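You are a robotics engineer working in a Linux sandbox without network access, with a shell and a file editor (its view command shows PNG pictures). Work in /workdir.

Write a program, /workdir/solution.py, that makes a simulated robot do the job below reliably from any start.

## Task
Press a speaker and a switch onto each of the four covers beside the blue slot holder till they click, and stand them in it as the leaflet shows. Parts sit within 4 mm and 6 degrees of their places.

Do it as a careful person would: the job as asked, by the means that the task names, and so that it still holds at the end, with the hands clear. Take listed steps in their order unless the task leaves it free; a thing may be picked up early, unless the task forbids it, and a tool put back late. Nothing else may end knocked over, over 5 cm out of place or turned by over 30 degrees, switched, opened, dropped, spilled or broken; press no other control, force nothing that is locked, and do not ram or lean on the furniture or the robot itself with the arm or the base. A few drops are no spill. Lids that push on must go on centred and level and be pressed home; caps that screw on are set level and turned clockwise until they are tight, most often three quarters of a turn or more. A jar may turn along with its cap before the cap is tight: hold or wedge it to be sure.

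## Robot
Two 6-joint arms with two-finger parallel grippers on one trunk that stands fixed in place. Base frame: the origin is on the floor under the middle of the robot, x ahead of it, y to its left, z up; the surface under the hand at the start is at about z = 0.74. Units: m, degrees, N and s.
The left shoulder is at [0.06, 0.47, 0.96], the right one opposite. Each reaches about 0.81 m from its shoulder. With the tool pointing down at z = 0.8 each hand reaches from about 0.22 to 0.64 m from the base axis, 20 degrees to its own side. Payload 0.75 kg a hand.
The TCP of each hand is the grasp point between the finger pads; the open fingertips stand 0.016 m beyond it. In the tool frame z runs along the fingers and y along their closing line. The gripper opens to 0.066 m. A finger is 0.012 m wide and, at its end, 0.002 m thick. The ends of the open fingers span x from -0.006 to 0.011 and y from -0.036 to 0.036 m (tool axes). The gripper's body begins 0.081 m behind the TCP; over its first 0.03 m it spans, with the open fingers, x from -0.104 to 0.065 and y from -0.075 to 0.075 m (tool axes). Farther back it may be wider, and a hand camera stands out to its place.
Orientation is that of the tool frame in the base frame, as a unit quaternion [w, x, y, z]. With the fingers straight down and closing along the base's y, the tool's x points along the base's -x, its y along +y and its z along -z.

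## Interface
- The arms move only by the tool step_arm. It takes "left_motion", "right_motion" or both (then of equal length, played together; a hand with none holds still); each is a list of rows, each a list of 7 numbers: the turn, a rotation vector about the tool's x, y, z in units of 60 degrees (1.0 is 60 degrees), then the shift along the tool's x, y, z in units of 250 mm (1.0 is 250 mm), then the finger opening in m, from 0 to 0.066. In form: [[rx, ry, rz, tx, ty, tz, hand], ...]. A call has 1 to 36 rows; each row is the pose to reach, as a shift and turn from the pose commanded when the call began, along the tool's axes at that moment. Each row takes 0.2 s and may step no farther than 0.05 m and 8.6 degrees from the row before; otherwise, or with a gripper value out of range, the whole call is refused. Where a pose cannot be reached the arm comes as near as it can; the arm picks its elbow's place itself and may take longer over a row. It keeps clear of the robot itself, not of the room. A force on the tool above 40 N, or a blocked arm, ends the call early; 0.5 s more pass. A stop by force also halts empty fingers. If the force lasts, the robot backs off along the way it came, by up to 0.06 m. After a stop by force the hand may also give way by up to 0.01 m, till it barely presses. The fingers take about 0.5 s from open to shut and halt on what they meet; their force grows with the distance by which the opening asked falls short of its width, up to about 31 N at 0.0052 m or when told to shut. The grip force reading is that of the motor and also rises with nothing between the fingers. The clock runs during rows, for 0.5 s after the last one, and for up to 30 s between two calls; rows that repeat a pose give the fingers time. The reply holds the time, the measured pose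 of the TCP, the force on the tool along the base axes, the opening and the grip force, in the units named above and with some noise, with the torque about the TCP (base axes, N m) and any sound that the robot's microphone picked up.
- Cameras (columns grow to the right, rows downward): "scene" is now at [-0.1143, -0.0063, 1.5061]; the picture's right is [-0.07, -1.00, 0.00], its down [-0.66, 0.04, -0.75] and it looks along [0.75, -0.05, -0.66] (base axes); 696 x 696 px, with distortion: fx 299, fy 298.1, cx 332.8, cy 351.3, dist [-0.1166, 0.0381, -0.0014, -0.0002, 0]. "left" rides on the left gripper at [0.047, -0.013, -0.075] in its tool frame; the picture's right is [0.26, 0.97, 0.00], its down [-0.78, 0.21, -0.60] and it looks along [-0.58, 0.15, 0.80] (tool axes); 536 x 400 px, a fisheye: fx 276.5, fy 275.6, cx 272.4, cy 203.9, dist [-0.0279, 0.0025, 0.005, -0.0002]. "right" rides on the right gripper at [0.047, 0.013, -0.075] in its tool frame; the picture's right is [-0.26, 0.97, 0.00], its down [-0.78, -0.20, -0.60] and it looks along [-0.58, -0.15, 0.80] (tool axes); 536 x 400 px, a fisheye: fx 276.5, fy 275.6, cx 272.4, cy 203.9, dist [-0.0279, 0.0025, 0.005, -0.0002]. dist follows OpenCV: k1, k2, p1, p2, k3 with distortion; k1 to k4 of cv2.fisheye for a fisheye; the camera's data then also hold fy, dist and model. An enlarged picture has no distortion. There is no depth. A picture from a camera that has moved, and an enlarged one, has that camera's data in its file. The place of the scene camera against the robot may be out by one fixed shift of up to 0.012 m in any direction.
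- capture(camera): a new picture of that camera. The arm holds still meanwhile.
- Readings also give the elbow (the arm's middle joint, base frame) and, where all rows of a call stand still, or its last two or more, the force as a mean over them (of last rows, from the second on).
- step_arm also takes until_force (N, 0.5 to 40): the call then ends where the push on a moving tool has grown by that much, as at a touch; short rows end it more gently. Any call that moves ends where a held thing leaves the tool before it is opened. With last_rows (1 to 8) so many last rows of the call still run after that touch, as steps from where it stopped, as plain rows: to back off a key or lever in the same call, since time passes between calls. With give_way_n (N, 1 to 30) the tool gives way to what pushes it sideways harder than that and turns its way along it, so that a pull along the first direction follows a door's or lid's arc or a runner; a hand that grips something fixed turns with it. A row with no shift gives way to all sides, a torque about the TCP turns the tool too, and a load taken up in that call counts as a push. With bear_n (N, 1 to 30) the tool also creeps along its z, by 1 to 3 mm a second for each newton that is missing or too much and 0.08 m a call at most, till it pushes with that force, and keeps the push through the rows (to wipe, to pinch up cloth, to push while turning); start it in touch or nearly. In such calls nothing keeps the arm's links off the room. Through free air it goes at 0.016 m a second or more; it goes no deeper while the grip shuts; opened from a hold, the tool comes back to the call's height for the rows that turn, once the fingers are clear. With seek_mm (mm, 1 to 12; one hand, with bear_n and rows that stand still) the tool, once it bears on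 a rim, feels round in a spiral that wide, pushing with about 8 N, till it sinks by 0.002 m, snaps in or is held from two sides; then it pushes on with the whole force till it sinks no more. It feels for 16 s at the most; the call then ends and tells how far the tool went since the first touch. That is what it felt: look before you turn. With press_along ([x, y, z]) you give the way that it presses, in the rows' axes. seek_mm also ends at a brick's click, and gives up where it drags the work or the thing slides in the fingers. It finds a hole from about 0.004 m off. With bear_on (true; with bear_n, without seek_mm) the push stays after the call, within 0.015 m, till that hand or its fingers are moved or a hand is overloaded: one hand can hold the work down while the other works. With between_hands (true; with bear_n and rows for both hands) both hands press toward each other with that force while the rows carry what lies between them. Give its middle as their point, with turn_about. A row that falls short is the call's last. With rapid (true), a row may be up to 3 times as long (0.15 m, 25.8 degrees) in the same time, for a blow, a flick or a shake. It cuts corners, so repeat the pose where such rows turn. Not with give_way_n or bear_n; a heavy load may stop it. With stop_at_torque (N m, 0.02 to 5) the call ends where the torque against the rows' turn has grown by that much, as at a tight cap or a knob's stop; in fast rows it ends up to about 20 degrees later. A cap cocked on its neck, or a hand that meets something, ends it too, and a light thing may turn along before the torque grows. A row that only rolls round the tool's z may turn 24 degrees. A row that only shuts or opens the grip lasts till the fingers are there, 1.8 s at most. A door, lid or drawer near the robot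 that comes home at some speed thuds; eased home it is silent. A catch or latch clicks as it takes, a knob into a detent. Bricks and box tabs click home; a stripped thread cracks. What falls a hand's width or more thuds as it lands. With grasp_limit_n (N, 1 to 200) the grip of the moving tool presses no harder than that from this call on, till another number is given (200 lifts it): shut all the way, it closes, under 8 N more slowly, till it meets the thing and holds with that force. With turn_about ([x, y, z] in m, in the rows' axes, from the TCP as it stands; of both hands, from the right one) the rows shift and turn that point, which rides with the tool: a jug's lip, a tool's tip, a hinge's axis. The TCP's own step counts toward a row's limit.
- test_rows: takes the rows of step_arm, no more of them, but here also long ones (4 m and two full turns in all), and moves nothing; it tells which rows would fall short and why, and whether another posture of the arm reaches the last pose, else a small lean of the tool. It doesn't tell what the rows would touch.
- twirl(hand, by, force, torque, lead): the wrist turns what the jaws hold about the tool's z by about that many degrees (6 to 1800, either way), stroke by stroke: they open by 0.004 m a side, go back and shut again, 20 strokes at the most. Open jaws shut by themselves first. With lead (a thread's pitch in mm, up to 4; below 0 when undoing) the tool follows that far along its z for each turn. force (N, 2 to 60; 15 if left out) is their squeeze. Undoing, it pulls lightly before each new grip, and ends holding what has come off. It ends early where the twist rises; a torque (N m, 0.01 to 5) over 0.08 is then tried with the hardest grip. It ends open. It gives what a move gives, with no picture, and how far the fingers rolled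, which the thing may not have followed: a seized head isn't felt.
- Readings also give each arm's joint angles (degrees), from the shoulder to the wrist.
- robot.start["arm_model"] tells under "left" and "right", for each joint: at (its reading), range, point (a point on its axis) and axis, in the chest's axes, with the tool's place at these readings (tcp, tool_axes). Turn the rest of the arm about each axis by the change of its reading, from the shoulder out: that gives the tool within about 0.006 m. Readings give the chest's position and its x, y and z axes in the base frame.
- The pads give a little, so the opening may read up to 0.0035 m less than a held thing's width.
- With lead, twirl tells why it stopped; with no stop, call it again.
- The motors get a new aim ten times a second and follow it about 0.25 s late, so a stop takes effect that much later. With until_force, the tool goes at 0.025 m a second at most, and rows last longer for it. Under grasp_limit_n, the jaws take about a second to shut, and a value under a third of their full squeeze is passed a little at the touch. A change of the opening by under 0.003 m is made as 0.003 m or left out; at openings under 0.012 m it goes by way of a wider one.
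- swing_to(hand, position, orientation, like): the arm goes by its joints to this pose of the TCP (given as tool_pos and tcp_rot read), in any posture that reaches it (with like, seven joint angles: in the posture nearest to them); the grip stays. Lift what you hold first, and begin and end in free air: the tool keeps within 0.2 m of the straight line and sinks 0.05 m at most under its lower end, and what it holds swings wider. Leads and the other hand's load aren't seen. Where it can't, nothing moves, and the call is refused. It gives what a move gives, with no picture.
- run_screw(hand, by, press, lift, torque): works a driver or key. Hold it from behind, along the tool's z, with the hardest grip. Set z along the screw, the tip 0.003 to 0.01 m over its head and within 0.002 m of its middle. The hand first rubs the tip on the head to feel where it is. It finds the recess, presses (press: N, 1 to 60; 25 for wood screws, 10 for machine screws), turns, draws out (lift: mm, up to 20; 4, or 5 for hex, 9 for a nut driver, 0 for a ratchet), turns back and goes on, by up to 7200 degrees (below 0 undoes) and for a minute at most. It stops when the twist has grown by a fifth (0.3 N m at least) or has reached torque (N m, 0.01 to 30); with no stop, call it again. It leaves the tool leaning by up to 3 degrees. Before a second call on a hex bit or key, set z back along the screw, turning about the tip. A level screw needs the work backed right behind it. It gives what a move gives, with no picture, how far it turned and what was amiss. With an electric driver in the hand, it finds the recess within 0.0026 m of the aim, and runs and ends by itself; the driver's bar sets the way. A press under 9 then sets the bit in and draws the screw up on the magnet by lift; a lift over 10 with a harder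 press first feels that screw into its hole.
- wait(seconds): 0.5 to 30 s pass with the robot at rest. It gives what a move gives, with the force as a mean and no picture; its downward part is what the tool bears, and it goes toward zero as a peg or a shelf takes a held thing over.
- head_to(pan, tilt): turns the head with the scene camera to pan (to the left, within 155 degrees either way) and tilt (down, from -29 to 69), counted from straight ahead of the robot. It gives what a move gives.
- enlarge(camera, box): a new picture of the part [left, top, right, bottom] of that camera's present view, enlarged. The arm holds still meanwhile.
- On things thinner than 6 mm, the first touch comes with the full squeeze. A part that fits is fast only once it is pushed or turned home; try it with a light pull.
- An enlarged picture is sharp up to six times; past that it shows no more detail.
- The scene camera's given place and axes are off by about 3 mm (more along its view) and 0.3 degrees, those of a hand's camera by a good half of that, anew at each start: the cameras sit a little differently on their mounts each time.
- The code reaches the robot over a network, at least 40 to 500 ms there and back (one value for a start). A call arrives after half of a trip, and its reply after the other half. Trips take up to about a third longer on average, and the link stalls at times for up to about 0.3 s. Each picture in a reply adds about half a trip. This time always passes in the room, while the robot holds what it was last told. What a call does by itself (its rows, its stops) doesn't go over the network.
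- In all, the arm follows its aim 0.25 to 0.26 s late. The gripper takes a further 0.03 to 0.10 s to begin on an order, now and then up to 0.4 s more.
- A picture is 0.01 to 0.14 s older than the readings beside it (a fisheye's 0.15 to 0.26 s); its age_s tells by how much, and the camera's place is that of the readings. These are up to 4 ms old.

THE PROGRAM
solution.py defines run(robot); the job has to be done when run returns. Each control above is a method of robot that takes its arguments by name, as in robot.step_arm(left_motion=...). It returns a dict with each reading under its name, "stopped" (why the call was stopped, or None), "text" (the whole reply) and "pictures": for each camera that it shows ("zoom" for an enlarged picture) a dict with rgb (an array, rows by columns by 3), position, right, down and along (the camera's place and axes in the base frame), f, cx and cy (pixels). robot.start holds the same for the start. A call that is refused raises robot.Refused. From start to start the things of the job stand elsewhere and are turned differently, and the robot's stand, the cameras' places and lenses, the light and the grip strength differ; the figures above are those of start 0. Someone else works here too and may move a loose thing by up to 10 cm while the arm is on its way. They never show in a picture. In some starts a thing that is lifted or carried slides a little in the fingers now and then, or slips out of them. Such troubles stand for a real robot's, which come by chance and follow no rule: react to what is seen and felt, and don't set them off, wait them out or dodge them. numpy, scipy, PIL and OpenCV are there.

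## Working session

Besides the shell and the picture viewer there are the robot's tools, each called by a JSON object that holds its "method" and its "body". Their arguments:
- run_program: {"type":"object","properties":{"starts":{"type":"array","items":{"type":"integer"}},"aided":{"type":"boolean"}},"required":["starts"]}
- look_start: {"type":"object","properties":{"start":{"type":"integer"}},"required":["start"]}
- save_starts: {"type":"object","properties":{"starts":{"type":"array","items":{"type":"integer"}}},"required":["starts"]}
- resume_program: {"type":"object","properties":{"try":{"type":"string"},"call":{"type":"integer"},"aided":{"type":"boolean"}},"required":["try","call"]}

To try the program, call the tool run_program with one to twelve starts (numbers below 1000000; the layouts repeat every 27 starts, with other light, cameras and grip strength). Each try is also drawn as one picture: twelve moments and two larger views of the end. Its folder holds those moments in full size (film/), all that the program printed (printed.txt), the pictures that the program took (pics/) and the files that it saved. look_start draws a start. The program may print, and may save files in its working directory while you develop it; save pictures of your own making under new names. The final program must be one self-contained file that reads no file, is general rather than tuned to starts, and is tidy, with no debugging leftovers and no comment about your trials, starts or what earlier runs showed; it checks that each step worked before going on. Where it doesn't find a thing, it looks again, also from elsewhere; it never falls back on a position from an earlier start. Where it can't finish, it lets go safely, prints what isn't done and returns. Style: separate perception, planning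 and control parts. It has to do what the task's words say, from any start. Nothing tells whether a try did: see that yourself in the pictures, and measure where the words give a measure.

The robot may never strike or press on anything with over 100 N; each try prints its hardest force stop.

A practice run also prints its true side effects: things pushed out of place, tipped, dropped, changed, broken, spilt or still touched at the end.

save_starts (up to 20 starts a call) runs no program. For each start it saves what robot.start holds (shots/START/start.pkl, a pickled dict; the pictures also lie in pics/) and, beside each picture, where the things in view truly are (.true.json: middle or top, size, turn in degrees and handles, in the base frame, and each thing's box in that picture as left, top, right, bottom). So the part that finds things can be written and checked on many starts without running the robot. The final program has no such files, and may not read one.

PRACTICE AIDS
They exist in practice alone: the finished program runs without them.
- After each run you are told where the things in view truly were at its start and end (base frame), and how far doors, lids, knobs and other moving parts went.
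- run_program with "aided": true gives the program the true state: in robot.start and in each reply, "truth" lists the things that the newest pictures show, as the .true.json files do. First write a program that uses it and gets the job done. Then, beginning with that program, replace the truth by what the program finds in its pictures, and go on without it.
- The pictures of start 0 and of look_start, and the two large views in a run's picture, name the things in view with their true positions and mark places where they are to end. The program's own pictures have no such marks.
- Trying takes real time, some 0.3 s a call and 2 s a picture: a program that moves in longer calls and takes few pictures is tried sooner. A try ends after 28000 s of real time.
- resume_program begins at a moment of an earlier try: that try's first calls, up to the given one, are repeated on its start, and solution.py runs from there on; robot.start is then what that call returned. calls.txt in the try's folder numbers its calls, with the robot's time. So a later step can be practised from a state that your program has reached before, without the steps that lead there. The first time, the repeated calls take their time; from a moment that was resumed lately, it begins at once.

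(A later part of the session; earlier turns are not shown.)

```bash
cd /workdir && cat src/d_finding.py src/d_scene.py
```

```text
# ======================================================================================
# Perception, part 3: finding the things in a picture.
# ======================================================================================

def slack(across, turning, height=0.01, tilt=0.01):
    """How far a thing that lies on the table may be from its guessed pose."""
    return (across, across, height, tilt, tilt, turning)


def levelled(T, eye, z=TABLE):
    """The pose T slid along the line of sight to the height z and laid flat."""
    p = eye + (T[:3, 3] - eye) * (z - eye[2]) / (T[2, 3] - eye[2])
    return flat(p[0], p[1], yaw_of(T), z)


def tint(rgb, a, b):
    return (rgb[..., a] - rgb[..., b]) / (rgb[..., a] + rgb[..., b] + 10)


def off_mat(rgb):
    """1 where a colour is not green or blue, falling to 0 on the mats and the holder."""
    return np.clip((0.22 - tint(rgb, 1, 0)) / 0.12, 0, 1)


def warmth(rgb):
    """How much a colour is that of copper."""
    return np.minimum(tint(rgb, 0, 2) / 1.5, tint(rgb, 0, 1))


def patch(view, T, radius):
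    """The colours within a square about the origin of the pose T."""
    across = np.linspace(-radius, radius, 9)
    return view.rectified(T, across, across).reshape(-1, 3)


class TopView:
    """Pictures laid flat on a level plane; later ones lie over earlier ones."""

    def __init__(self, views, centre, half, z, grain):
        self.grain = grain
        xs, ys = (np.arange(c - h, c + h, grain) for c, h in zip(centre, np.broadcast_to(half, 2)))
        self.points = np.stack(np.broadcast_arrays(xs[None, :], ys[:, None], z), -1)
        self.rgb, self.seen = np.zeros(self.points.shape, np.float32), np.zeros(self.points.shape[:2], bool)
        for view in views:
            seen = view.shows(self.points.reshape(-1, 3)).reshape(self.seen.shape)
            self.rgb[seen] = view.rectified(shift(z=z), xs, ys)[seen]
            self.seen |= seen

    def rectangles(self, inside, outside, half, count):
        """The best places for a rectangle filled with the `inside` map and bordered by the `outside` map."""
        inside, outside = (np.where(self.seen, m, 0.5).astype(np.float32) for m in (inside, outside))
        across = self.grain * np.arange(-(n := int((np.hypot(*half) + 12) / self.grain)), n + 1)
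        grid = np.stack(np.meshgrid(across, across), -1)
        yaws, scores = np.arange(0, 180, 4), []
        for yaw in yaws:
            beyond = (np.abs(grid @ turn(z=yaw)[:2, :2]) - half).max(-1)
            masks = (beyond < 0, (beyond < 0) & (beyond > -10), (beyond > 0) & (beyond < 10))
            scores.append(sum(cv2.filter2D(m, -1, np.float32(mask / mask.sum()), borderType=cv2.BORDER_CONSTANT)
                              for m, mask in zip((inside, inside, outside), masks)) / 3)
        best, which, found = np.max(scores, 0), np.argmax(scores, 0), []
        for _ in range(count):
            at = np.unravel_index(best.argmax(), best.shape)
            found.append((float(best[at]), flat(*self.points[at][:2], yaws[which[at]])))
            best[np.linalg.norm(self.points - self.points[at], axis=-1) < 1.6 * min(half)] = 0
        return found


def reaches(view, point, widest):
    """Shrinking widths of edge searches in pixels, the first one `widest` mm at that point."""
    first = max(3.0, widest * view.f[0] / np.linalg.norm(point - view.eye))
    return np.geomspace(first, 2.0, 3 + int(np.log2(first)))


def spun(T, angles, axis=UP, centre=(0, 0, 0)):
    """The pose T turned by each of the angles about an axis through a centre, both in its own frame."""
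    return [T @ shift(*centre) @ pose(rot(a * np.asarray(axis))) @ inv(shift(*centre)) for a in angles]


def locate(view, model, guesses, room, reach, grain, channel=colour):
    """Fits a model that may lie `reach` mm from one of the guesses; `grain` is in mm."""
    edges = EdgeMap(view, grain * view.f[0] / np.linalg.norm(guesses[0][:3, 3] - view.eye), channel)
    _, T, guess = max(((*edges.slide(model, guess, reach), guess) for guess in guesses), key=lambda found: found[0])
    sight = inv(guess)[:3, :3] @ (T[:3, 3] - view.eye)
    along = np.square(room[:3])
    back = apply(inv(guess), T[:3, 3]) @ (sight / along) / (sight @ (sight / along))
    T = shift(*back * (view.eye - T[:3, 3])) @ T
    return Fit([view], model, T, room, reaches(view, T[:3, 3], 3 * grain))


def battery_end_shows(view, T):
    """How plainly the battery terminals and the switch's slot lie where this pose has them."""
    spots = [brightness(patch(view, T @ shift(*p), 3.5)) for p in COVER_TERMINALS]
    return (np.mean([np.log((s.max() + 5) / (np.median(s) + 5)) for s in spots])
            + np.max(1 - off_mat(patch(view, T @ shift(*COVER_SLOT, 1), 3))) / 2)


def find_covers(view, centre, half, count, tilt=0.3):
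    top = TopView([view], centre, half, TABLE + PLATE, 3.0)
    bare = off_mat(top.rgb)
    value = brightness(top.rgb)[..., 0]
    mat = np.median(value[top.seen & (bare < 0.5)]) if (top.seen & (bare < 0.5)).any() else 100
    found = []
    for score, T in top.rectangles(bare * np.clip(2.6 - 1.5 * value / mat, 0, 1), 1 - bare, COVER_HALF, count):
        if score > 0.68:
            fits = [Fit([view], lying_cover, T @ turn(z=a), slack(8, 4, 8, tilt), reaches(view, T[:3, 3], 9))
                    for a in (0, 180)]
            fit = max(fits, key=lambda f: battery_end_shows(view, f.T))
            if fit.share > 0.5 and fit.hits > 40:
                found.append(fit)
    return found


def find_holder(view):
    """Finds the blue holder by its white label."""
    blue = np.uint8((tint(view.rgb, 2, 1) > 0.15) & (tint(view.rgb, 2, 0) > 0.25))
    count, labels, stats, middles = cv2.connectedComponentsWithStats(blue)
    if count < 2:
        return None
    biggest = 1 + stats[1:, cv2.CC_STAT_AREA].argmax()
    hull = cv2.fillConvexPoly(np.zeros_like(blue), cv2.convexHull(cv2.findNonZero(np.uint8(labels == biggest))), 1)
    white = np.uint8(hull & (view.rgb[..., 0] > 0.8 * np.median(view.rgb[labels == biggest][:, 2])))
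    count, labels, stats, _ = cv2.connectedComponentsWithStats(white)
    if count < 2:
        return None
    label = view.on_level(np.argwhere(labels == 1 + stats[1:, cv2.CC_STAT_AREA].argmax())[:, ::-1], TABLE + HOLDER_TOP)
    along = np.linalg.svd(label - label.mean(0), full_matrices=False)[2][0]
    T = flat(*label.mean(0)[:2], np.degrees(np.arctan2(along[1], along[0])))
    if apply(inv(T), view.on_level(middles[biggest], TABLE + 20))[1] < 0:
        T = T @ turn(z=180)
    return fit_holder(view, T @ shift(y=-HOLDER_LABEL[1]), slack(5, 4, 8, 0.3), 8)


def fit_holder(view, guess, room, reach):
    rough = locate(view, holder_outline, spun(guess, (-3, 0, 3)), room, reach, 1.5, blueness)
    fit = Fit([view], HOLDER, rough.T, room, (2, 2))
    return fit if rough.share > 0.5 and fit.share > 0.45 else None


def fit_cover(view, guess, room, reach):
    fit = locate(view, lying_cover, spun(guess, range(-9, 10, 3)), room, reach, 1.5, greenness)
    return fit if fit.share > (0.55 if alike(fit.T, guess, (4, 2)) else 0.68) and fit.hits > 40 else None


def find_boards(view, centre, half):
    top = TopView([view], centre, half, TABLE + BOARD_TOP, 2.0)
    bare, value = off_mat(top.rgb), brightness(top.rgb)[..., 0]
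    white = bare * np.clip(4 * value / np.percentile(value[top.seen], 97) - 1.8, 0, 1)
    fits = [Fit([view], BOARD, T @ turn(z=a), slack(4, 3), reaches(view, T[:3, 3], 4))
            for score, T in top.rectangles(white, 1 - bare, BOARD_HALF, 2) if score > 0.65 for a in (0, 180)]
    return [fit for fit in sorted(fits, key=lambda f: f.hits)[-1:] if fit.share > 0.3]


def turned_to_tab(view, T):
    """The pose T of a speaker, turned to where the picture shows its copper tab."""
    angles = np.arange(0, 360, 4)
    ring = np.array([[apply(T @ turn(z=a), SPEAKER_TAB + (x, y, 0)) for x in (-3.5, -2, 2, 3.5) for y in (-0.6, 0.6)]
                     for a in angles])
    redness = tint(view.colours(view.pixels(ring)), 0, 1).mean(1)
    return T @ turn(z=angles[gaussian_filter1d(redness, 2, mode="wrap").argmax()])


def fit_speaker(view, guess, room, reach):
    T = turned_to_tab(view, locate(view, speaker, [guess], room, reach, 0.4).T)
    fit = Fit([view], speaker, T, room, reaches(view, T[:3, 3], 1.2))
    return fit if fit.share > 0.3 else None


def fit_switch(view, T, room, reach, axes, turned):
    """A switch that may have slid from the pose T, and turned by so many degrees about these axes of its own."""
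    def refined(guess):
        return Fit([view], switch, guess, room, reaches(view, T[:3, 3], 0.8))

    edges, best = EdgeMap(view, 0.4 * view.f[0] / np.linalg.norm(T[:3, 3] - view.eye)), refined(T)
    deeper = [shift(*by * unit(T[:3, 3] - view.eye)) for by in (0, -3, 3)]
    for angles in (range(-turned, turned + 1, 4), range(-turned // 3, turned // 3 + 1, 2), (-2, 0, 2)):
        if best.share > 0.7:
            break
        guesses = [edges.slide(switch, D @ guess, reach) for D in deeper
                   for axis in axes for guess in spun(best.T, angles, axis, SWITCH_MIDDLE)]
        guesses.sort(key=lambda guess: -guess[0] * len(switch(apply(inv(guess[1]), view.eye))[0][0]) ** 0.5)
        rival = max((refined(guess) for _, guess in guesses[:8]), key=lambda fit: fit.hits)
        best = rival if rival.hits > 1.04 * best.hits else best
    return best if best.share > 0.42 and best.hits > 55 else None


def fit_raised_cover(view, T, kinds, axis, centre):
    """A cover with these parts that may have slid across its y from the pose T, and turned about an axis."""
    model = functools.partial(raised_cover, kinds=kinds)
    poses = np.array([turned @ shift(x, 0, z) for turned in spun(T, np.arange(-21, 22, 1.5), axis, centre)
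                      for x in np.arange(-12, 13, 1.5) for z in np.arange(-6, 7, 1.5)])
    edges = EdgeMap(view, 1.5 * view.f[0] / np.linalg.norm(T[:3, 3] - view.eye), strongest_colour)
    guesses = unlike(poses[np.argsort(-edges.agreement(model, T, poses))[:200]], 4, (3.5, 3.5))
    fit = max((Fit([view], model, guess, (3, 1.5, 2, 1.5, 3, 1.5), (8, 5, 3, 2, 2)) for guess in [T] + guesses),
              key=lambda fit: fit.hits)
    return fit if fit.share > 0.45 and fit.hits > 30 else None


def fit_seated_parts(view, T):
    """The pose of a cover near the pose T, as its speaker and switch show it from afar."""
    fit = locate(view, seated_parts, [T], (3, 3, 1, 0.5, 0.5, 1), 12, 0.8)
    return fit if fit.share > 0.3 else None


def crossing(eyes, points):
    """The point nearest to the lines of sight from the eyes through the points."""
    across = [np.eye(3) - np.outer(d, d) for d in unit(np.array(points) - eyes)]
    return np.linalg.solve(sum(across), sum(m @ eye for m, eye in zip(across, eyes)))


def knob_shows(views, T):
    """How plainly the black knob lies where this pose of a switch has it, and not at its slot's other end."""
    evidence = 0.0
    for view in views:
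        ends = []
        for side in (1, -1):
            points = SWITCH_KNOB * (1, side, 1) + 0.9 * (2 * Shape.CORNERS - 1)
            seen = ~np.any([s.hides(apply(inv(T), view.eye), points) for s in SWITCH.solids[:3]], 0)
            rgb = view.colours(view.pixels(apply(T, points)))
            pallor = np.log(rgb.max(1) + 10) + 4 * np.abs(tint(rgb, 1, 0))
            ends.append((pallor @ seen / max(seen.sum(), 1), seen.mean()))
        evidence += (ends[1][0] - ends[0][0]) * min(ends[0][1], ends[1][1])
    return evidence


class SwitchFinder:
    def __init__(self):
        self.templates = Templates(switch, SWITCH_MIDDLE, 16, 0.6)

    def find(self, views, point, reach):
        """The switch within `reach` mm of the point, however it lies, from two views."""
        eyes = np.array([view.eye for view in views])
        maps = [EdgeMap(view, 0.5 * view.f[0] / np.linalg.norm(point - view.eye)) for view in views]
        guesses = []
        for view in views:
            for T in self.templates.search(view, point, reach, 30):
                (a, A), (b, B) = (edges.slide(switch, T, 1 if edges.view is view else 5) for edges in maps)
                middle = crossing(eyes, [apply(A, SWITCH_MIDDLE), apply(B, SWITCH_MIDDLE)])
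                guesses.append((a + b, shift(*middle - apply(T, SWITCH_MIDDLE)) @ T))
        guesses.sort(key=lambda guess: -guess[0])
        best = self.best(views, [T for _, T in guesses[:6]])
        best = self.best(views, spun(best.T, (-20, -10, 0, 10, 20), (0, 1, 0), SWITCH_MIDDLE))
        return self.refine(views, max((best.T, best.T @ turn(z=180)), key=lambda T: knob_shows(views, T)))

    def best(self, views, guesses):
        return max((self.refine(views, T) for T in guesses), key=lambda fit: fit.share * fit.hits ** 0.5)

    @staticmethod
    def refine(views, guess):
        per_mm = views[0].f[0] / np.linalg.norm(guess[:3, 3] - views[0].eye)
        widths = np.r_[1.3, 1.0, 0.7, 0.5, 0.35, 0.3] * per_mm
        return Fit(views, switch, guess, (2, 2, 2, 12, 12, 12), widths, 0.3 * per_mm)


# ======================================================================================
# Perception, part 4: the table as a whole.
# ======================================================================================

class Thing:
    def __init__(self, kind, T):
        self.kind, self.T, self.bears = kind, T, set()

    @property
    def at(self):
        return self.T[:3, 3]

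    def hulls(self):
        return [apply(self.T, hull) for hull in HULLS[self.kind]]


class Relief:
    """The height over the table of what lies on it, on a grid of 1 mm."""

    def __init__(self, origin, heights, beyond=100.0):
        self.origin, self.heights, self.beyond = origin, heights, beyond

    def cells(self, points):
        return np.int32(np.round(points[..., :2] - self.origin))

    def add(self, things):
        for hull in sorted((hull for thing in things for hull in thing.hulls()), key=lambda hull: hull[:, 2].max()):
            low, high = np.maximum(self.cells(hull.min(0)), 0), np.maximum(self.cells(hull.max(0)) + 1, 0)
            part = self.heights[low[1]:high[1], low[0]:high[0]]
            if part.size:
                mask = cv2.fillConvexPoly(np.zeros(part.shape, np.uint8), cv2.convexHull(self.cells(hull) - low), 1)
                np.maximum(part, mask * np.float32(hull[:, 2].max() - TABLE), out=part)
        return self

    def at(self, points):
        x, y = np.moveaxis(self.cells(points), -1, 0)
        rows, columns = self.heights.shape
        heights = self.heights[np.clip(y, 0, rows - 1), np.clip(x, 0, columns - 1)]
        return np.where((y < 0) | (y >= rows), np.maximum(heights, self.beyond), heights)

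    def clearance(self, points):
        return (points[..., 2] - TABLE - self.at(points)).min(-1)

    def widened(self, by):
        return Relief(self.origin, cv2.dilate(self.heights, disc(by)))

    def landing(self, eye, point, height):
        """Where the line of sight through the point comes down to `height` over what lies there."""
        line = eye + (point - eye) * ((np.arange(TABLE + 30, TABLE, -0.5) - eye[2]) / (point[2] - eye[2]))[:, None]
        return line[np.argmax(line[:, 2] <= TABLE + self.at(line) + height)]


def disc(radius):
    return cv2.getStructuringElement(cv2.MORPH_ELLIPSE, (2 * radius + 1, 2 * radius + 1))


def magnet_spots(whiteness):
    """How much whiter each spot of a top view is than all of a speaker's rim around it."""
    rim = [np.roll(whiteness, np.int32(np.round(p[1::-1])), (0, 1)) for p in circle((1.5, 0, 0), 9.3, 16)[0]]
    return cv2.GaussianBlur(whiteness, (0, 0), 3) - np.max(rim, 0)


class Scene:
    """The things on the table, from a wide picture of the covers and a closer one of the parts board."""
    CLUTTER = 25.0

    def __init__(self, wide, close, holder, standing):
        self.eye = close.eye
        self.fixed = [Thing("holder", holder)] + [Thing("cover", holder @ T) for T in STANDS[:standing]]
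        centre = apply(holder, (220, -60, 0))
        self.covers = [Thing("cover", levelled(fit.T, wide.eye)) for fit in find_covers(wide, centre, 340, 7)]
        self.boards = [Thing("board", fit.T) for fit in find_boards(close, apply(holder, (0, -180, 0)), 220)]
        top = self.from_above([wide, close])
        self.origin = top.points[0, 0, :2]
        self.green = np.uint8(top.seen & (off_mat(cv2.GaussianBlur(top.rgb, (0, 0), 1)) < 0.5))
        behind_edge = np.maximum.accumulate(cv2.morphologyEx(self.green, cv2.MORPH_OPEN, disc(2)), 1)
        self.table = cv2.morphologyEx(behind_edge, cv2.MORPH_CLOSE, disc(6)) > 0
        self.speakers, self.switches = self.find_parts(close, top)
        self.clutter = self.find_clutter(top)

    def from_above(self, views):
        return TopView(views, self.fixed[0].at[:2] + (-70, -150), (310, 450), TABLE + 8, 1.0)

    def add_view(self, view, point):
        """Adds the things that a picture from elsewhere shows round a point."""
        def add(known, found, apart):
            known += [new for new in found if all(np.linalg.norm(new.at - old.at) > apart for old in known)]

        add(self.covers, [Thing("cover", levelled(fit.T, view.eye)) for fit in find_covers(view, point, 200, 4)], 60)
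        top = self.from_above([view])
        for known, found in zip((self.speakers, self.switches), self.find_parts(view, top)):
            add(known, found, 15)
        self.clutter = self.find_clutter(top)

    @property
    def things(self):
        return self.fixed + self.covers + self.boards + self.speakers + self.switches

    def parts(self, kind):
        return self.speakers if kind == "speaker" else self.switches

    def claim(self, kinds):
        """Counts parts of these kinds that lie on a cover's seats as its own; gives the covers with the first."""
        for kind, cover in itertools.product(kinds, self.covers):
            for part in list(self.parts(kind)):
                if np.linalg.norm(apply(inv(cover.T @ SEATS[kind]), part.at)[:2]) < 14:
                    self.parts(kind).remove(part)
                    cover.bears.add(kind)
        return [cover for cover in self.covers if cover.bears.issuperset(kinds[:1])]

    def relief(self, *without):
        return Relief(self.origin, self.clutter.copy()).add([t for t in self.things if t not in without])

    def free_room(self, *without, overhang=0, level=0.0):
        """How far each place is from the nearest edge or thing higher than `level`, laid out like a relief."""
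        free = (self.relief(*without).heights <= level) & (self.table | np.roll(self.table, -overhang, 1))
        distances = cv2.distanceTransform(np.pad(np.uint8(free)[1:-1, 1:-1], 1), cv2.DIST_L2, 5)
        return Relief(self.origin, distances, 0.0)

    def bare(self, things):
        return Relief(self.origin, np.zeros(self.table.shape, np.float32)).add(things)

    def settle(self, part, views):
        """Sets the board right by close views of a part, and raises the part out of what it lies on."""
        for board in self.boards:
            fit = Fit(views, BOARD, board.T, slack(2, 1, 1.5), reaches(views[0], part.at, 4), 3.0)
            if fit.hits > 12 and fit.share > 0.3:
                board.T = flat(*fit.T[:2, 3], yaw_of(fit.T))
        ground = Relief(self.origin, cv2.erode(self.bare(self.covers + self.boards).heights, disc(3)))
        part.T = shift(z=np.clip(-ground.clearance(np.vstack(part.hulls())), 0, 4)) @ part.T

    def white(self, view):
        """The colour of white in a picture."""
        spots = [board.T @ shift(x, -10, BOARD_TOP) for board in self.boards for x in (-66, -36, 0, 36, 66)]
        whites = [np.percentile(patch(view, T, 8), 70, axis=0) for T in spots if view.shows(T[None, :3, 3])[0]]
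        return np.median(whites, 0) if whites else np.percentile(view.rgb, 98, axis=(0, 1))

    def find_parts(self, view, top):
        """Speakers show as a bright magnet in a dark green ring, and switches by their copper."""
        ground, eye = self.bare(self.covers + self.boards), view.eye
        rgb = cv2.GaussianBlur(top.rgb, (0, 0), 1) * np.float32(200 / self.white(view))
        magnets = magnet_spots(rgb.min(-1) / 200)
        peaks = (magnets == cv2.dilate(magnets, disc(10))) & (magnets > 0.2) & self.table
        spots = [ground.landing(eye, p, SPEAKER_HEIGHT) for p in top.points[peaks] if self.in_the_open(p, eye)]
        speakers = [Thing("speaker", turned_to_tab(view, shift(*p - SPEAKER_HEIGHT * UP))) for p in spots]
        copper = np.uint8((warmth(rgb + 25) > 0.02) & self.table & ~(cv2.dilate(np.uint8(peaks), disc(15)) > 0))
        count, labels, stats, _ = cv2.connectedComponentsWithStats(cv2.morphologyEx(copper, cv2.MORPH_CLOSE, disc(2)))
        glints = [top.points[labels == k].mean(0) for k in range(1, count)
                  if stats[k, cv2.CC_STAT_AREA] >= 40 and stats[k, 2:4].max() <= 45]
        filled = Relief(self.origin, cv2.morphologyEx(ground.heights, cv2.MORPH_CLOSE, disc(3)))
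        glints = [filled.landing(eye, p, 5.0) for p in glints if self.in_the_open(p, eye)]
        return speakers, [Thing("glint", shift(*p)) for p in glints]

    def in_the_open(self, point, eye):
        """Whether a point of the top view lies short of the leaflets and isn't hidden by the holder's load."""
        holder = self.fixed[0].T
        standing = [Solid.box((-70, -75, -5), (70, 80, 25)).placed(thing.T) for thing in self.fixed[1:]]
        x, y, _ = apply(inv(holder), point)
        return -240 < x < 420 and y < (190 if x > 80 else -92) and not any(s.hides(eye, point) for s in standing)

    def find_clutter(self, top):
        """Heights assumed for all that is neither mat nor a known thing, the leaflets behind included."""
        known = np.zeros_like(self.green)
        for hull in (hull for thing in self.things for hull in thing.hulls()):
            seen_at = self.eye + (hull - self.eye) * (TABLE + 8 - self.eye[2]) / (hull[:, 2:] - self.eye[2])
            cv2.fillConvexPoly(known, cv2.convexHull(np.int32(np.vstack([hull, seen_at])[:, :2] - self.origin)), 1)
        unknown = np.uint8(self.table & (self.green == 0) & (cv2.dilate(known, disc(6)) == 0))
        heights = self.CLUTTER * np.float32(cv2.morphologyEx(unknown, cv2.MORPH_OPEN, disc(5)))
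        heights[apply(inv(self.fixed[0].T), top.points)[..., 1] > 228] = 300
        return heights
```

```bash
cd /workdir && cat src/c_models.py src/f_calibration.py dev/harness.py dev/x21.py mk.sh
```

```text
# ======================================================================================
# Perception, part 2: the shapes of the things.
# ======================================================================================

class Shape:
    """A body made of blocks (low corner, high corner and, if turned, a pose).

    Called with an eye's place it serves as a model: it gives the edges seen from there.
    """
    CORNERS = np.array(list(itertools.product((0, 1), repeat=3)))
    EDGES = [(a, a + b) for a in range(8) for b in (1, 2, 4) if not a & b]

    def __init__(self, blocks, spacing, least=3.0):
        self.solids, self.corners, edges, self.least = [], [], [], least
        for low, high, *T in blocks:
            T = T[0] if T else np.eye(4)
            corners = apply(T, np.where(self.CORNERS, high, low))
            self.solids.append(Solid.box(low, high).placed(T))
            self.corners.append(corners)
            edges += [segment(corners[a], corners[b], spacing) for a, b in self.EDGES
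                      if np.linalg.norm(corners[a] - corners[b]) > 1.2 * spacing]
        self.points, self.tangents = join(edges)

    def hides(self, eye, points):
        return np.any([solid.grown(-0.03).hides(eye, points) for solid in self.solids], 0)

    def __call__(self, eye):
        seen = ~self.hides(eye, self.points)
        return [(self.points[seen], self.tangents[seen], colour, 0, self.least)]

    def outline(self, eye, margin):
        """The edges with nothing of the body within `margin` on their outer side, running anticlockwise."""
        points, tangents = self(eye)[0][:2]
        outward = margin * unit(np.cross(points - eye, tangents))
        free = [~self.hides(eye, eye + 9 * (points + s * outward - eye))
                & ~self.hides(eye, eye + 9 * (points + 0.15 * s * outward - eye)) for s in (1, -1)]
        one_side = free[0] != free[1]
        return points[one_side], (tangents * np.where(free[0], 1, -1)[:, None])[one_side]


def rounded_outline(half, radius, spacing):
    parts = []
    for k, corner in enumerate([(1, 1), (-1, 1), (-1, -1), (1, -1)]):
        centre, out = np.r_[(half - radius) * corner, 0], turn(z=90 * k)[:3, 1]
        following = np.r_[(half - radius) * (-corner[1], corner[0]), 0]
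        parts += [circle(centre, radius, 2, 90 * k, 90 * k + 90),
                  segment(centre + radius * out, following + radius * out, spacing)]
    return join(parts)


def window(centre, half, spacing, z=0.0):
    corners = [np.r_[centre + np.array(half) * c, z] for c in [(1, 1), (1, -1), (-1, -1), (-1, 1)]]
    return join([segment(0.85 * a + 0.15 * b, 0.15 * a + 0.85 * b, spacing)
                 for a, b in zip(corners, corners[1:] + corners[:1])])


# Fingers, in the tool's frame: wedges that meet at their tips.
TIP = np.array([3.35, 0.0, 15.65])
TIP_WIDTH, TIP_THICKNESS = 9.9, 1.55


def finger_solids(opening):
    solids = []
    for s in (1, -1):
        normals = np.array([[0, 0, 1], [0, 0, -1], [1, 0, 0.19], [-1, 0, 0.35], [0, -s, -0.1], [0, s, 0.46]])
        inner = TIP + (0, s * opening / 2, 0)
        solids.append(Solid(normals, normals @ inner + (0, 97, TIP_WIDTH / 2, TIP_WIDTH / 2, 0, TIP_THICKNESS)))
    return solids


@functools.cache
def hand_points(opening):
    """Points on the fingers, the gripper's body and the camera."""
    points = [TIP + (x, s * y, -back) for back in (0, 2, 4, 7, 10, 14, 18, 23, 30, 40, 50, 65, 80)
              for x in np.linspace(-TIP_WIDTH / 2 - 0.35 * back, TIP_WIDTH / 2 + 0.19 * back, 5)
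              for y in (opening / 2 + 0.1 * back, opening / 2 + TIP_THICKNESS + 0.46 * back) for s in (1, -1)]
    points += itertools.product(np.linspace(-104, 65, 9), np.linspace(-75, 75, 8), (-81, -111))
    points += itertools.product((-104, -60, -20, 20, 65), (-40, 0, 40), (-140, -170))
    points += itertools.product((30, 65), (-30, 0, 30), (-60,))
    return np.array(points)


def fingers(opening):
    near, far = (TIP + (s * TIP_WIDTH / 2, opening / 2 - 0.1, 0) for s in (1, -1))
    outer = near + (0, TIP_THICKNESS, 0)
    points, tangents = join([segment(outer + np.array([0.19, 0.46, -1]) * 30, outer, 1.0),
                             segment(0.9 * near + 0.1 * far, 0.1 * near + 0.9 * far, 0.7),
                             segment(far, far + np.array([-0.35, 0.1, -1]) * 40, 1.5)])
    edges = join([(points * (1, s, 1), tangents * (s, 1, s)) for s in (1, -1)])
    return lambda eye: [(*edges, brightness, 1, 5.0)]


# Cover: origin under the middle of the plate, y toward the battery end, z toward the parts.
COVER_HALF = np.array([62.5, 75.0])
PLATE = 1.8
COVER_FOOT = np.array([0.0, -COVER_HALF[1], 0.0])
COVER_BLOCKS = [Solid.box((-58, 29, 0), (53, 48, 18.5)), Solid.box((-58, 48, 0), (54, 69.5, 18.5))]
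COVER_SLOT = np.array([45.1, -7.9])
COVER_POSTS = [(-36.5, 2), (7.5, 2), (-38.5, -40.5), (5.5, -40.5)]
SEATS = {"speaker": shift(36.1, 56, 16.3), "switch": shift(*COVER_SLOT, 5.0)}
COVER_TERMINALS = np.array([(50, 38.3, 18), (-4, 57, 18), (-56, 38, 18), (-56, 57, 18)])
COVER_OUTLINE = join([rounded_outline(COVER_HALF, 9.0, 3.0),
                      window(COVER_SLOT, (2.1, 5.4), 2.0), window((-36.1, 20.9), (4.3, 3.4), 2.0)])


def lying_cover(eye):
    points, tangents = COVER_OUTLINE[0] + (0, 0, PLATE), COVER_OUTLINE[1]
    seen = ~np.any([block.hides(eye, points) for block in COVER_BLOCKS], 0)
    return [(points[seen], tangents[seen], greenness, 1, 3.0)]


# Speaker: origin under its middle, z toward the magnet, the copper tab toward -y.
SPEAKER_RADIUS, SPEAKER_RIM, SPEAKER_HEIGHT = 11.45, 2.9, 5.8
SPEAKER_TAB = np.array([0.0, -9.1, 3.7])
SPEAKER_SOLIDS = [Solid.disc((0, 0), SPEAKER_RADIUS, 0, SPEAKER_RIM), Solid.disc((0, 0), 7.0, 0, SPEAKER_HEIGHT)]


def speaker(eye):
    foot, rim, magnet = (circle((0, 0, z), radius, 60) for z, radius in
                         ((0, SPEAKER_RADIUS), (SPEAKER_RIM, SPEAKER_RADIUS), (SPEAKER_HEIGHT, 6.8)))
    points, tangents = join([foot, rim, magnet, window(SPEAKER_TAB[:2], (4.7, 1.4), 0.5, SPEAKER_TAB[2])])
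    seen = ~np.any([solid.grown(-0.3).hides(eye, points) for solid in SPEAKER_SOLIDS], 0)
    return [(points[seen], tangents[seen], colour, 0, 3.0)]


# Switch: origin in the middle of the flange's knob side, z toward the pins, the knob toward -y.
SWITCH_HALF = np.array([3.45, 13.7])
SWITCH_BLOCKS = [((-3.25, -13.7, 0), (3.25, 13.7, 0.6)), ((-3.45, -8.6, 0.2), (3.45, 8.6, 5.95)),
                 ((-3.3, -8.45, 5.95), (3.3, 8.45, 6.75)), ((-1.8, -4.5, -4.25), (1.8, -0.75, 0))]
SWITCH_PIN_TIPS = np.array([(x, y, 10.3) for x in (-1.45, 1.45) for y in (-6.1, -2.03, 2.03, 6.1)])
SWITCH = Shape(SWITCH_BLOCKS + [(tip - (0.2, 0.4, 3.55), tip + (0.2, 0.4, 0)) for tip in SWITCH_PIN_TIPS], 0.7)
SWITCH_BODY = Shape(SWITCH_BLOCKS, 0.7)
SWITCH_KNOB = np.array([0.0, -2.7, -2.8])
SWITCH_MIDDLE = np.array([0.0, 0.0, 3.0])
SWITCH_HOLES = [join([circle((0, y, z), 1.1, 10) for y in (-11.1, 11.1)]) for z in (-0.01, 0.61)]
SWITCH_FACE = join([SWITCH_HOLES[0], window((0, 0), (2.0, 5.2), 0.7, -0.01)])
SWITCH_BACK = join([SWITCH_HOLES[1]] + [window(tip[:2], (0.2, 0.4), 0.7, 10.31) for tip in SWITCH_PIN_TIPS]
                   + [window((x, y), (0.52, 0.8), 0.5, 7.0) for x in (-2.97, 2.97) for y in (-6.85, 0, 6.85)])


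def switch(eye):
    """Seen from steeply above, the pins' sides don't show against the copper between them."""
    rise = unit(eye)[2]
    points, tangents = SWITCH_BACK if rise > 0 else SWITCH_FACE
    seen = ~SWITCH.hides(eye, points) & (abs(rise) > 0.25) & ((points[:, 2] < 1) | (rise > 0.6))
    body = (SWITCH_BODY if rise > 0.8 else SWITCH)(eye)[0][:2]
    return [(*distinct(*join([body, (points[seen], tangents[seen])]), eye, 0.7), colour, 0, 2.0)]


def seated_parts(eye, kinds=tuple(SEATS), every=2):
    """The edges of the parts on a cover, in its frame."""
    return [(apply(SEATS[kind], points[::every]), tangents[::every], *how) for kind in kinds
            for points, tangents, *how in {"speaker": speaker, "switch": switch}[kind](eye - SEATS[kind][:3, 3])]


def raised_cover(eye, kinds=tuple(SEATS)):
    """A cover off the table, before any background."""
    return [(*lying_cover(eye)[0][:2], strongest_colour, 1, 2.5)] + seated_parts(eye, kinds, 4)


# Holder: origin on the table under its middle, the label toward -y. A slot's origin is the middle of its floor.
HOLDER_HALF, HOLDER_TOP = np.array([71.9, 89.5]), 2.9
HOLDER_LABEL = np.array([0.0, -86.0, HOLDER_TOP])
SLOTS = [shift(0, -71.65 + 45 * k, HOLDER_TOP) @ turn(x=-11.8) for k in range(4)]
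STANDS = [slot @ shift(0, 1.5, COVER_HALF[1] + 3.5) @ turn(x=90) for slot in SLOTS[::-1]]
SETTLING = shift(*COVER_FOOT + (0, 0, 1.5)) @ turn(x=-3.2) @ shift(*-COVER_FOOT)
HOLDER = Shape([((*-HOLDER_HALF, 0), (*HOLDER_HALF, HOLDER_TOP)),
                (HOLDER_LABEL - (20, 3.5, 0.01), HOLDER_LABEL + (20, 3.5, 0.01))]
               + [((-67.9, 2, 0), (67.9, 6.95, 36.1), slot) for slot in SLOTS]
               + [((-67.9, -7.2, -2), (67.9, -6.2, 23.9), slot) for slot in SLOTS], 5.0)


def holder_outline(eye):
    return [(*HOLDER.outline(eye, 3.0), blueness, -1, 3.0)]


# Parts board: origin on the table under its middle, the speakers' pedestals toward +y.
BOARD_HALF, BOARD_TOP = np.array([72.0, 43.0]), 6.0
BOARD_COLUMNS = (-54, -18, 18, 54)
PEDESTALS = [shift(x, 22, 13) for x in BOARD_COLUMNS]
BOARD = Shape([((*-BOARD_HALF, 0), (*BOARD_HALF, BOARD_TOP))]
              + [((x - 4, y - 4, BOARD_TOP), (x + 4, y + 4, 14)) for x in BOARD_COLUMNS for y in (-30.5, -9.5)], 2.0)


def block(low, high):
    return np.where(Shape.CORNERS, high, low).astype(float)


FOOTPRINT = np.vstack([rounded_outline(COVER_HALF, 9.0, 7.0)[0],
                       [(x, y, 0) for x in np.linspace(-52, 52, 11) for y in np.linspace(-65, 65, 14)]])

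# The room that each kind of thing takes, as the corners of convex bodies; a glint is a switch seen from afar.
HULLS = {
    "cover": [np.vstack([FOOTPRINT, FOOTPRINT + (0, 0, PLATE)]),
              block((-60, 29.5, 0), (54, 65, 18.5)), circle((36.1, 56, 22), 14, 12)[0],
              block((41.5, -21.6, 0), (48.6, 5.8, 15.3))] + [circle((x, y, 10), 3.5, 8)[0] for x, y in COVER_POSTS],
    "speaker": [np.vstack([circle((0, 0, z), SPEAKER_RADIUS, 12)[0] for z in (0, SPEAKER_RIM)]),
                circle((0, 0, SPEAKER_HEIGHT), 7.0, 12)[0]],
    "switch": [block(*corners) for corners in SWITCH_BLOCKS] + [block((-1.7, -6.5, 6.75), (1.7, 6.5, 10.3))],
    "glint": [circle((0, 0, 4), 14, 12)[0]],
    "holder": HOLDER.corners,
    "board": BOARD.corners + [circle(T[:3, 3], 9, 12)[0] for T in PEDESTALS],
}


# ======================================================================================
# Perception, part 5: where the hands and their cameras truly are.
# ======================================================================================

def calibrate_mount(arm):
    """Finds the camera's place on the hand from a picture of the fingertips."""
    view = arm.look(apply(arm.tool, TIP - (0, 0, 8)), 80)
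    view.screens = []
    fit = Fit([view], fingers(arm.opening), arm.tool, (3, 3, 3, 0.1, 0.1, 0.1), reaches(view, arm.tool[:3, 3], 5))
    if fit.share < 0.6:
        return False
    arm.mount = inv(fit.T) @ view.T
    return True


class Calibration:
    """Estimates the arms' joint offsets, and the places of marks on the table, from sightings of the marks."""
    SPREAD = np.array([0.6, 0.6, 0.6, 0.12, 0.12, 0.12])
    LIKELY = np.array([1, 1, 1, 3, 3, 2, 3, 3, 3, 0.5, 0.5, 0.5])

    def __init__(self, arms, marks):
        self.arms, self.first, self.marks = arms, list(marks), list(marks)
        self.sightings = []
        self.values = np.zeros(12 * len(arms) + 3 * len(marks) + 2)

    def count(self, arm):
        return sum(sighting[0] is arm for sighting in self.sightings)

    def sight(self, arm, view, mark):
        """Takes in a picture of a mark: the holder (0) or a cover. An arm's first one may be far off."""
        T = self.marks[mark]
        if self.count(arm) or not mark:
            fit = (fit_cover if mark else fit_holder)(view, T, slack(10, 3, 10, 3), 30)
        else:
            fits = [fit for fit in find_covers(view, T[:3, 3], 150, 2, tilt=4) if alike(fit.T, T, (50, 15))]
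            fit = min(fits, key=lambda fit: gap(fit.T, T)[0], default=None)
        if fit:
            weights = np.linalg.inv(np.linalg.cholesky(fit.covariance + np.diag(self.SPREAD ** 2)))
            self.sightings.append((arm, arm.q.copy(), mark, inv(fit.T) @ view.T @ inv(arm.mount), weights))
            self.solve()

    def adopt(self, values):
        for arm, own in zip(self.arms, values[:12 * len(self.arms)].reshape(-1, 12)):
            centre = shift(400, 0, TABLE)
            arm.offsets, arm.base = own[:6], centre @ step(own[6:]) @ inv(centre)
        self.scene_shift = shift(*values[-2:])
        self.marks = [self.scene_shift @ T @ flat(*own, 0)
                      for T, own in zip(self.first, values[12 * len(self.arms):-2].reshape(-1, 3))]

    def misfits(self):
        return np.array([weights @ unstep(seen @ inv(arm.place(q)) @ self.marks[mark])
                         for arm, q, mark, seen, weights in self.sightings]).reshape(-1, 6)

    def solve(self):
        likely = np.r_[np.tile(self.LIKELY, len(self.arms)), np.tile([2.5, 2.5, 0.4], len(self.marks)), 10, 10]

        def errors(values):
            self.adopt(values)
            return np.r_[(self.misfits() * trust).ravel(), values / likely]

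        trust = 1.0
        for _ in range(4):
            e = errors(self.values)
            J = np.stack([(errors(self.values + 1e-3 * d) - e) * 1e3 for d in np.eye(len(likely))], 1)
            self.values = self.values - np.linalg.lstsq(J, e, rcond=None)[0]
            self.adopt(self.values)
            trust = 1 / np.sqrt(1 + (self.misfits() ** 2).sum(1, keepdims=True) / 25)


import pickle,os,json,time,traceback,sys
np.set_printoptions(precision=2,suppress=True,linewidth=250)
def startno(): return int(os.getcwd().split('start')[-1])
LOG=[]; _out=open('log.txt','a'); CALLS=[0]; NOW=[0]; VIEWS={}; VERB=True
_print=print
def say(*a):
    _print('[%d %.0fs]'%(CALLS[0],NOW[0]),*[('%.2f'%x if isinstance(x,float) else x) for x in a],file=_out,flush=True)
class Abort(BaseException): pass
T0=[None]; LIMIT=dict(time=1150,troubles=4,set_downs=4); COUNT=dict(troubles=0,set_downs=0)
def count(k):
    COUNT[k]+=1
    if COUNT[k]>LIMIT[k]: raise Abort(k)
class Spy:
    def __init__(s,robot): s._r=robot; s.start=robot.start; s.Refused=robot.Refused
    def __getattr__(s,n):
        f=getattr(s._r,n)
        def g(**k):
            try: r=f(**k)
            except s.Refused as e: CALLS[0]+=1; say('REFUSED',n,e); raise
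            CALLS[0]+=1; NOW[0]=r.get('time',NOW[0]); s.last=r
            if T0[0] is None: T0[0]=NOW[0]
            if NOW[0]-T0[0]>LIMIT['time']: raise Abort('time')
            if r.get('stopped'): say('STOP',r['stopped'][:160])
            if 'short' in r['text']: say('SHORT',[(k,v) for k,v in r.items() if 'short' in k or 'short' in str(v) and k!='text'])
            if 'heard' in r['text']: say('SOUND',r.get('heard'))
            if n=='enlarge':
                d=dict(r['pictures']['zoom']); cv2.imwrite('v%d.png'%CALLS[0],d.pop('rgb')[:,:,::-1]); VIEWS[CALLS[0]]=dict(data=d)
            return r
        return g
_follow=Arm.follow
def _f(s,path):
    _follow(s,path)
    if len(path): d=s.tool; g=s.place(path[-1]); say('  go',s.side,g[:3,3].round(),'err',(apply(d,TIP)-apply(g,TIP)).round(1),rotvec(d@inv(g)).round(1),'q',s.q.round())
Arm.follow=_f
_nudge=Arm.nudge
def _n(s,goal,point=TIP):
    w=goal-apply(s.tool,point); _nudge(s,goal,point); say('    nudge',s.side,w.round(1),'left',(goal-apply(s.tool,point)).round(1),'F',s.force)
Arm.nudge=_n
def near(robot,p,n=1):
    t=robot.last.get('truth')
    if t:
        t=t['things'] if isinstance(t,dict) else t
        for x in sorted([x for x in t if 'centre' in x],key=lambda x:np.linalg.norm(np.array(x['centre'])*1000-p))[:n]: say('     TRUE',x['name'],np.array(x['centre'])*1000,x.get('yaw'),x.get('tilt'),x.get('foot_top_z'))
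_look=Arm.look
def _l(s,p,span):
    v=_look(s,p,span); v.call=CALLS[0]; VIEWS[CALLS[0]].update(T=v.T.copy(),tool=s.tool,o=s.opening,h=s.side,p=np.array(p),q=s.q.copy(),fits=[]); near(s.robot,p); return v
Arm.look=_l
_hlook=Head.look
def _hl(s,p,span):
    v=_hlook(s,p,span); v.call=CALLS[0]; VIEWS[CALLS[0]].update(T=v.T.copy(),h='scene',p=np.array(p),fits=[]); span<200 and near(s.robot,p,3); return v
Head.look=_hl
_locate=locate
def locate(view,model,guesses,*a,**k):
    f=_locate(view,model,guesses,*a,**k); g=guesses[len(guesses)//2]
    say('   fit',view.call,model.__name__,float(f.share),f.hits,'off',unstep(inv(g)@f.T).round(1)); VIEWS[view.call]['fits'].append((model.__name__,f.T,g)); return f
_frc=fit_raised_cover
def fit_raised_cover(view,T,*a):
    f=_frc(view,T,*a)
    if f: say('   fit',view.call,'raised',float(f.share),f.hits,'off',unstep(inv(T)@f.T).round(1)); VIEWS[view.call]['fits'].append(('raised_cover',f.T,T))
    else: say('   fit',view.call,'raised NONE'); VIEWS[view.call]['fits'].append(('raised_cover',T,T))
    return f
_fsw=fit_switch
def fit_switch(view,T,*a):
    f=_fsw(view,T,*a)
    if f: say('   fit',view.call,'switch',float(f.share),f.hits,'off',unstep(inv(T)@f.T).round(1),'tilt %.0f'%angle_between(f.T[:3,2],UP)); VIEWS[view.call]['fits'].append(('switch',f.T,T))
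    else: say('   fit',view.call,'switch NONE'); VIEWS[view.call]['fits'].append(('switch',T,T))
    return f
_settle=Scene.settle
def _se(s,part,views):
    B=[b.T for b in s.boards]; z=part.at[2]; _settle(s,part,views); say('   settle %.1f'%(part.at[2]-z),*[unstep(inv(T)@b.T).round(1) for T,b in zip(B,s.boards)])
Scene.settle=_se
def print(*a):
    say('PRINT',*a)
    if 'Trying' in a[0]: count('troubles')
_sd=Job.set_down
def _sd2(s,*a): count('set_downs'); return _sd(s,*a)
Job.set_down=_sd2
_find=SwitchFinder.find
def _fi(s,views,p,r):
    f=_find(s,views,p,r); say('   find',views[0].call,views[1].call,float(f.share),f.hits,apply(f.T,SWITCH_MIDDLE)-p,'z',f.T[:3,2],'y',f.T[:3,1],'knob',float(knob_shows(views,f.T)))
    for v in views: VIEWS[v.call]['fits'].append(('switch',f.T,f.T))
    return f
SwitchFinder.find=_fi
def brief(x):
    if isinstance(x,np.ndarray): return '<%s %d>'%(x[:3,3].round(1),yaw_of(x)) if x.shape==(4,4) else str(x.round(1))
    if isinstance(x,Arm): return x.side
    if isinstance(x,Thing): return x.kind+brief(x.T)
    if isinstance(x,Grasp): return 'G(w%g o%g t%d c%.1f)'%(x.width,x.opening,tilt(x.T),x.cost)
    if isinstance(x,(list,tuple)): return '('+' '.join(map(brief,x))+')'
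    if isinstance(x,np.bool_): return str(x)
    if isinstance(x,float): return '%.2f'%x
    return str(x) if isinstance(x,(str,int,bool,type(None))) else type(x).__name__
def traced(f,name,args=True):
    def g(*a,**k):
        if args: say(name,*map(brief,a[1:]))
        t=time.process_time(); r=f(*a,**k)
        if r is not None or not args: say(name,'->',brief(r),'cpu %.1f'%(time.process_time()-t))
        return r
    return g
for _n_ in 'take lay take_cover drag stand_cover lower_into measure_standing slide_standing find_knob examine come_to set_down hand_over fit_part recover'.split():
    if hasattr(Job,_n_): setattr(Job,_n_,traced(getattr(Job,_n_),_n_.upper()))
for _n_ in 'plan_next_cover plan_picking plan_freeing'.split(): globals()[_n_]=traced(globals()[_n_],_n_,False)
_grip=Arm.grip
def _g(s,*a): _grip(s,*a); say('  grip',s.side,a,'->',float(s.opening))
Arm.grip=_g
_press=Arm.press_home
def _p(s,*a):
    T=s.load; r=_press(s,*a); say('  press',s.side,r,unstep(inv(T)@s.load).round(1)); return r
Arm.press_home=_p
_survey=Job.survey
def _su(s):
    _survey(s); c=s.scene; say('SURVEY',s.standing,s.fitted,brief(c.covers),brief(c.boards),'speakers',*[p.at.round() for p in c.speakers],'switches',*[p.at.round() for p in c.switches])
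Job.survey=_su
def keeping(n):
    f=getattr(Job,n)
    def g(s,*a):
        keep(s,'k%d'%CALLS[0],(n,a)); return f(s,*a)
    setattr(Job,n,g)
for _n_ in 'advance fit_part stand_cover'.split(): keeping(_n_)
def register():
    import types; m=types.ModuleType(__name__); m.__dict__.update(globals()); sys.modules[__name__]=m
def keep(job,name,what=None):
    register(); t=time.process_time()
    st={k:v for k,v in job.__dict__.items() if k not in('arms','left','right','calibration','head','finder','dbg')}
    pickle.dump((CALLS[0],st,[{k:v for k,v in a.__dict__.items() if k not in('robot','lens','chain')} for a in job.arms],{k:v for k,v in job.head.__dict__.items() if k!='robot'},START[0],what),open(name+'.pkl','wb')); say('kept',name,what and what[0]); dump()
def restore(robot,f):
    register()
    n,st,arms,head,start,what=pickle.load(open('/workdir/runs/'+f+'.pkl','rb')); robot.start=START[0]=start; job=Job.__new__(Job); job.__dict__.update(st); CALLS[0]=n
    job.left,job.right=job.arms=[Arm(robot,s) for s in SIDES]; job.head=Head.__new__(Head); job.head.__dict__.update(head,robot=robot); job.finder=SwitchFinder()
    for a,d in zip(job.arms,arms): a.__dict__.update(d)
    return job,what
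START=[None]
def dump(): pickle.dump(VIEWS,open('log.pkl','wb'))
_run=globals().get('run')
def run(robot):
    robot=Spy(robot); START[0]=robot.start
    try: experiment(robot)
    except Abort as e: say('PRINT ABORT',str(e))
    except Exception: say(traceback.format_exc()); _print(traceback.format_exc()[-120:])
    finally: dump(); say('END cpu',time.process_time())
def truth(name): return [t for t in json.load(open('/workdir/shots/%d/pics/000_scene.true.json'%(startno()%27)))['things'] if name in t['name']]
def experiment(robot): _run(robot)
cat /workdir/src/*.py /workdir/dev/harness.py /workdir/dev/$1.py > /workdir/solution.py; python3 -m py_compile /workdir/solution.py
python3 /workdir/dev/lint.py
```

View /workdir/start0/pics/000_scene.png

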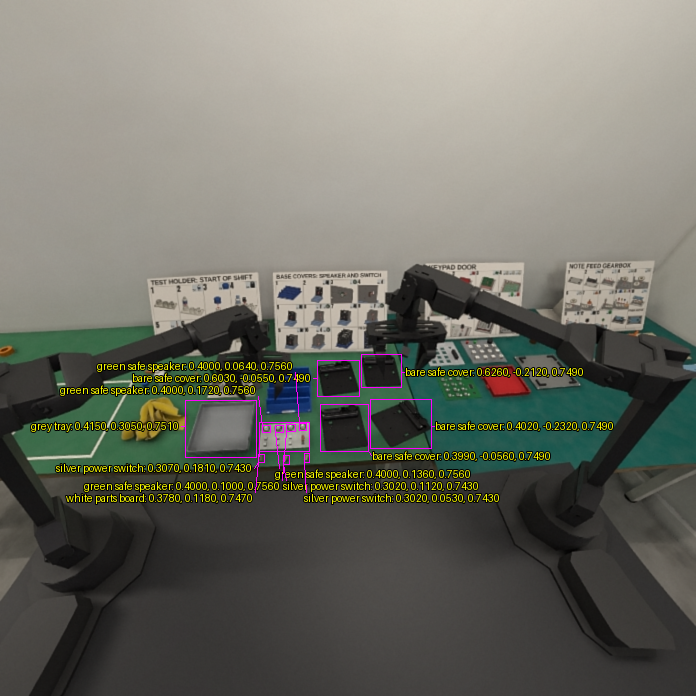

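```bash
cd /workdir && cat dev/t24.py dev/fake.py dev/sum.py dev/l.sh; ls runs | tail -30
```

```text
exec(open('/workdir/dev/fake.py').read())
for n in range(20):
    try: arms,sc,sw=fake(n)
    except Exception as e: print(n,'skip',e); continue
    out=[]; seat=flat(365,25,90)@SEATS['switch']
    for x,g in zip(sw,sc.switches):
        c=g.at.copy()
        if x['tilt']==0: Ts=[flat(*c[:2],x['yaw'],754)]
        elif abs(x['tilt']-90)<3: Ts=[shift(*c[:2],c[2]+0.4)@turn(z=x['yaw']+a)@turn(y=90)@shift(z=-3) for a in (0,180)]
        else: out.append('lean%d'%x['tilt']); continue
        r=[]
        for T in Ts:
            g.kind,g.T='switch',T; p=plan_picking(sc,arms,g,seat,[]); r.append('%.0f%s'%(p[0],p[3][0]) if p else 'NONE')
        g.kind,g.T='glint',shift(*c); out.append(('up:' if x['tilt']==0 else '')+'/'.join(r))
    print(n,*out)
exec(open('/workdir/dev/lib.py').read())
class FakeRobot:
    def __init__(s,n): s.start=pickle.load(open('/workdir/shots/%d/start.pkl'%n,'rb'))
def things(n): return json.load(open('/workdir/shots/%d/pics/000_scene.true.json'%n))['things']
def fake(n):
    R=FakeRobot(n); arms=[Arm(R,s) for s in SIDES]; t=things(n); sc=Scene.__new__(Scene)
    C=lambda x:np.array(x['centre'])*1000
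    tray=[x for x in t if 'tray' in x['name']][0]; dx,dy=C(tray)[:2]-(415,305)
    H=flat(552+dx,109.5+dy,-90); sc.fixed=[Thing('holder',H)]; sc.origin=H[:2,3]+(-70-310,-150-450)
    X,Y=np.meshgrid(np.arange(620)+sc.origin[0],np.arange(900)+sc.origin[1]); sc.table=X>290+dx-10
    s=np.array(tray['size'])*500; sc.clutter=np.float32(25*((abs(X-C(tray)[0])<s[1]+2)&(abs(Y-C(tray)[1])<s[0]+2)))
    sc.covers=[Thing('cover',flat(*C(x)[:2],x['yaw'])) for x in t if 'cover' in x['name']]
    sc.boards=[Thing('board',flat(*C(x)[:2],x['yaw'])) for x in t if 'parts board' in x['name']]
    sc.speakers=[Thing('speaker',flat(*C(x)[:2],x['yaw'],753)) for x in t if 'speaker' in x['name']]
    sw=[x for x in t if 'switch' in x['name']]; sc.switches=[Thing('glint',shift(*C(x))) for x in sw]
    return arms,sc,sw
import sys,glob,re,json
for d in sorted(glob.glob('/workdir/runs/%s_start*'%sys.argv[1]),key=lambda d:int(d.split('start')[-1])):
    L=open(d+'/log.txt').read().split('\n'); print('==',d.split('/')[-1],L[-2][:40])
    for i,l in enumerate(L):
        if re.search(r'PRINT|Traceback|Error|REFUSED|STOP (?!.*it sank and bears)|SOUND (?!snap)|press \w+ False|NONE|SLIDE_STANDING l|SET_DOWN [lr]|DRAG_COVER [c]|-> \((clear|put)',l): print('  ',l[:170])
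    print('   stand err',*[l.split('->')[1].split()[0] for l in L if 'MEASURE_STANDING ->' in l])
# usage: l.sh RUN from to [all]
awk -v a=$2 -v b=$3 '{n=substr($1,2)+0; if(n>=a&&n<=b) print}' /workdir/runs/$1/log.txt | if [ -z "$4" ]; then grep -v "nudge\|  go \|kept\|SOUND snap\|it sank"; else cat; fi | sed 's/  */ /g; s/silver power //; s/green safe //; s/bare safe //' | cut -c1-${W:-150}
016_start27
017_start27
018_start27
019_start27
020_start27
021_start27
022_start27
023_start27
024_start27
025_start27
026_start27
027_start0
027_start2
028_start0
028_start2
029_start0
030_start0
031_start0
032_start0
032_start1
032_start2
032_start3
032_start4
032_start5
033_start1
033_start3
034_start0
035_start1
035_start6
035_start9
```

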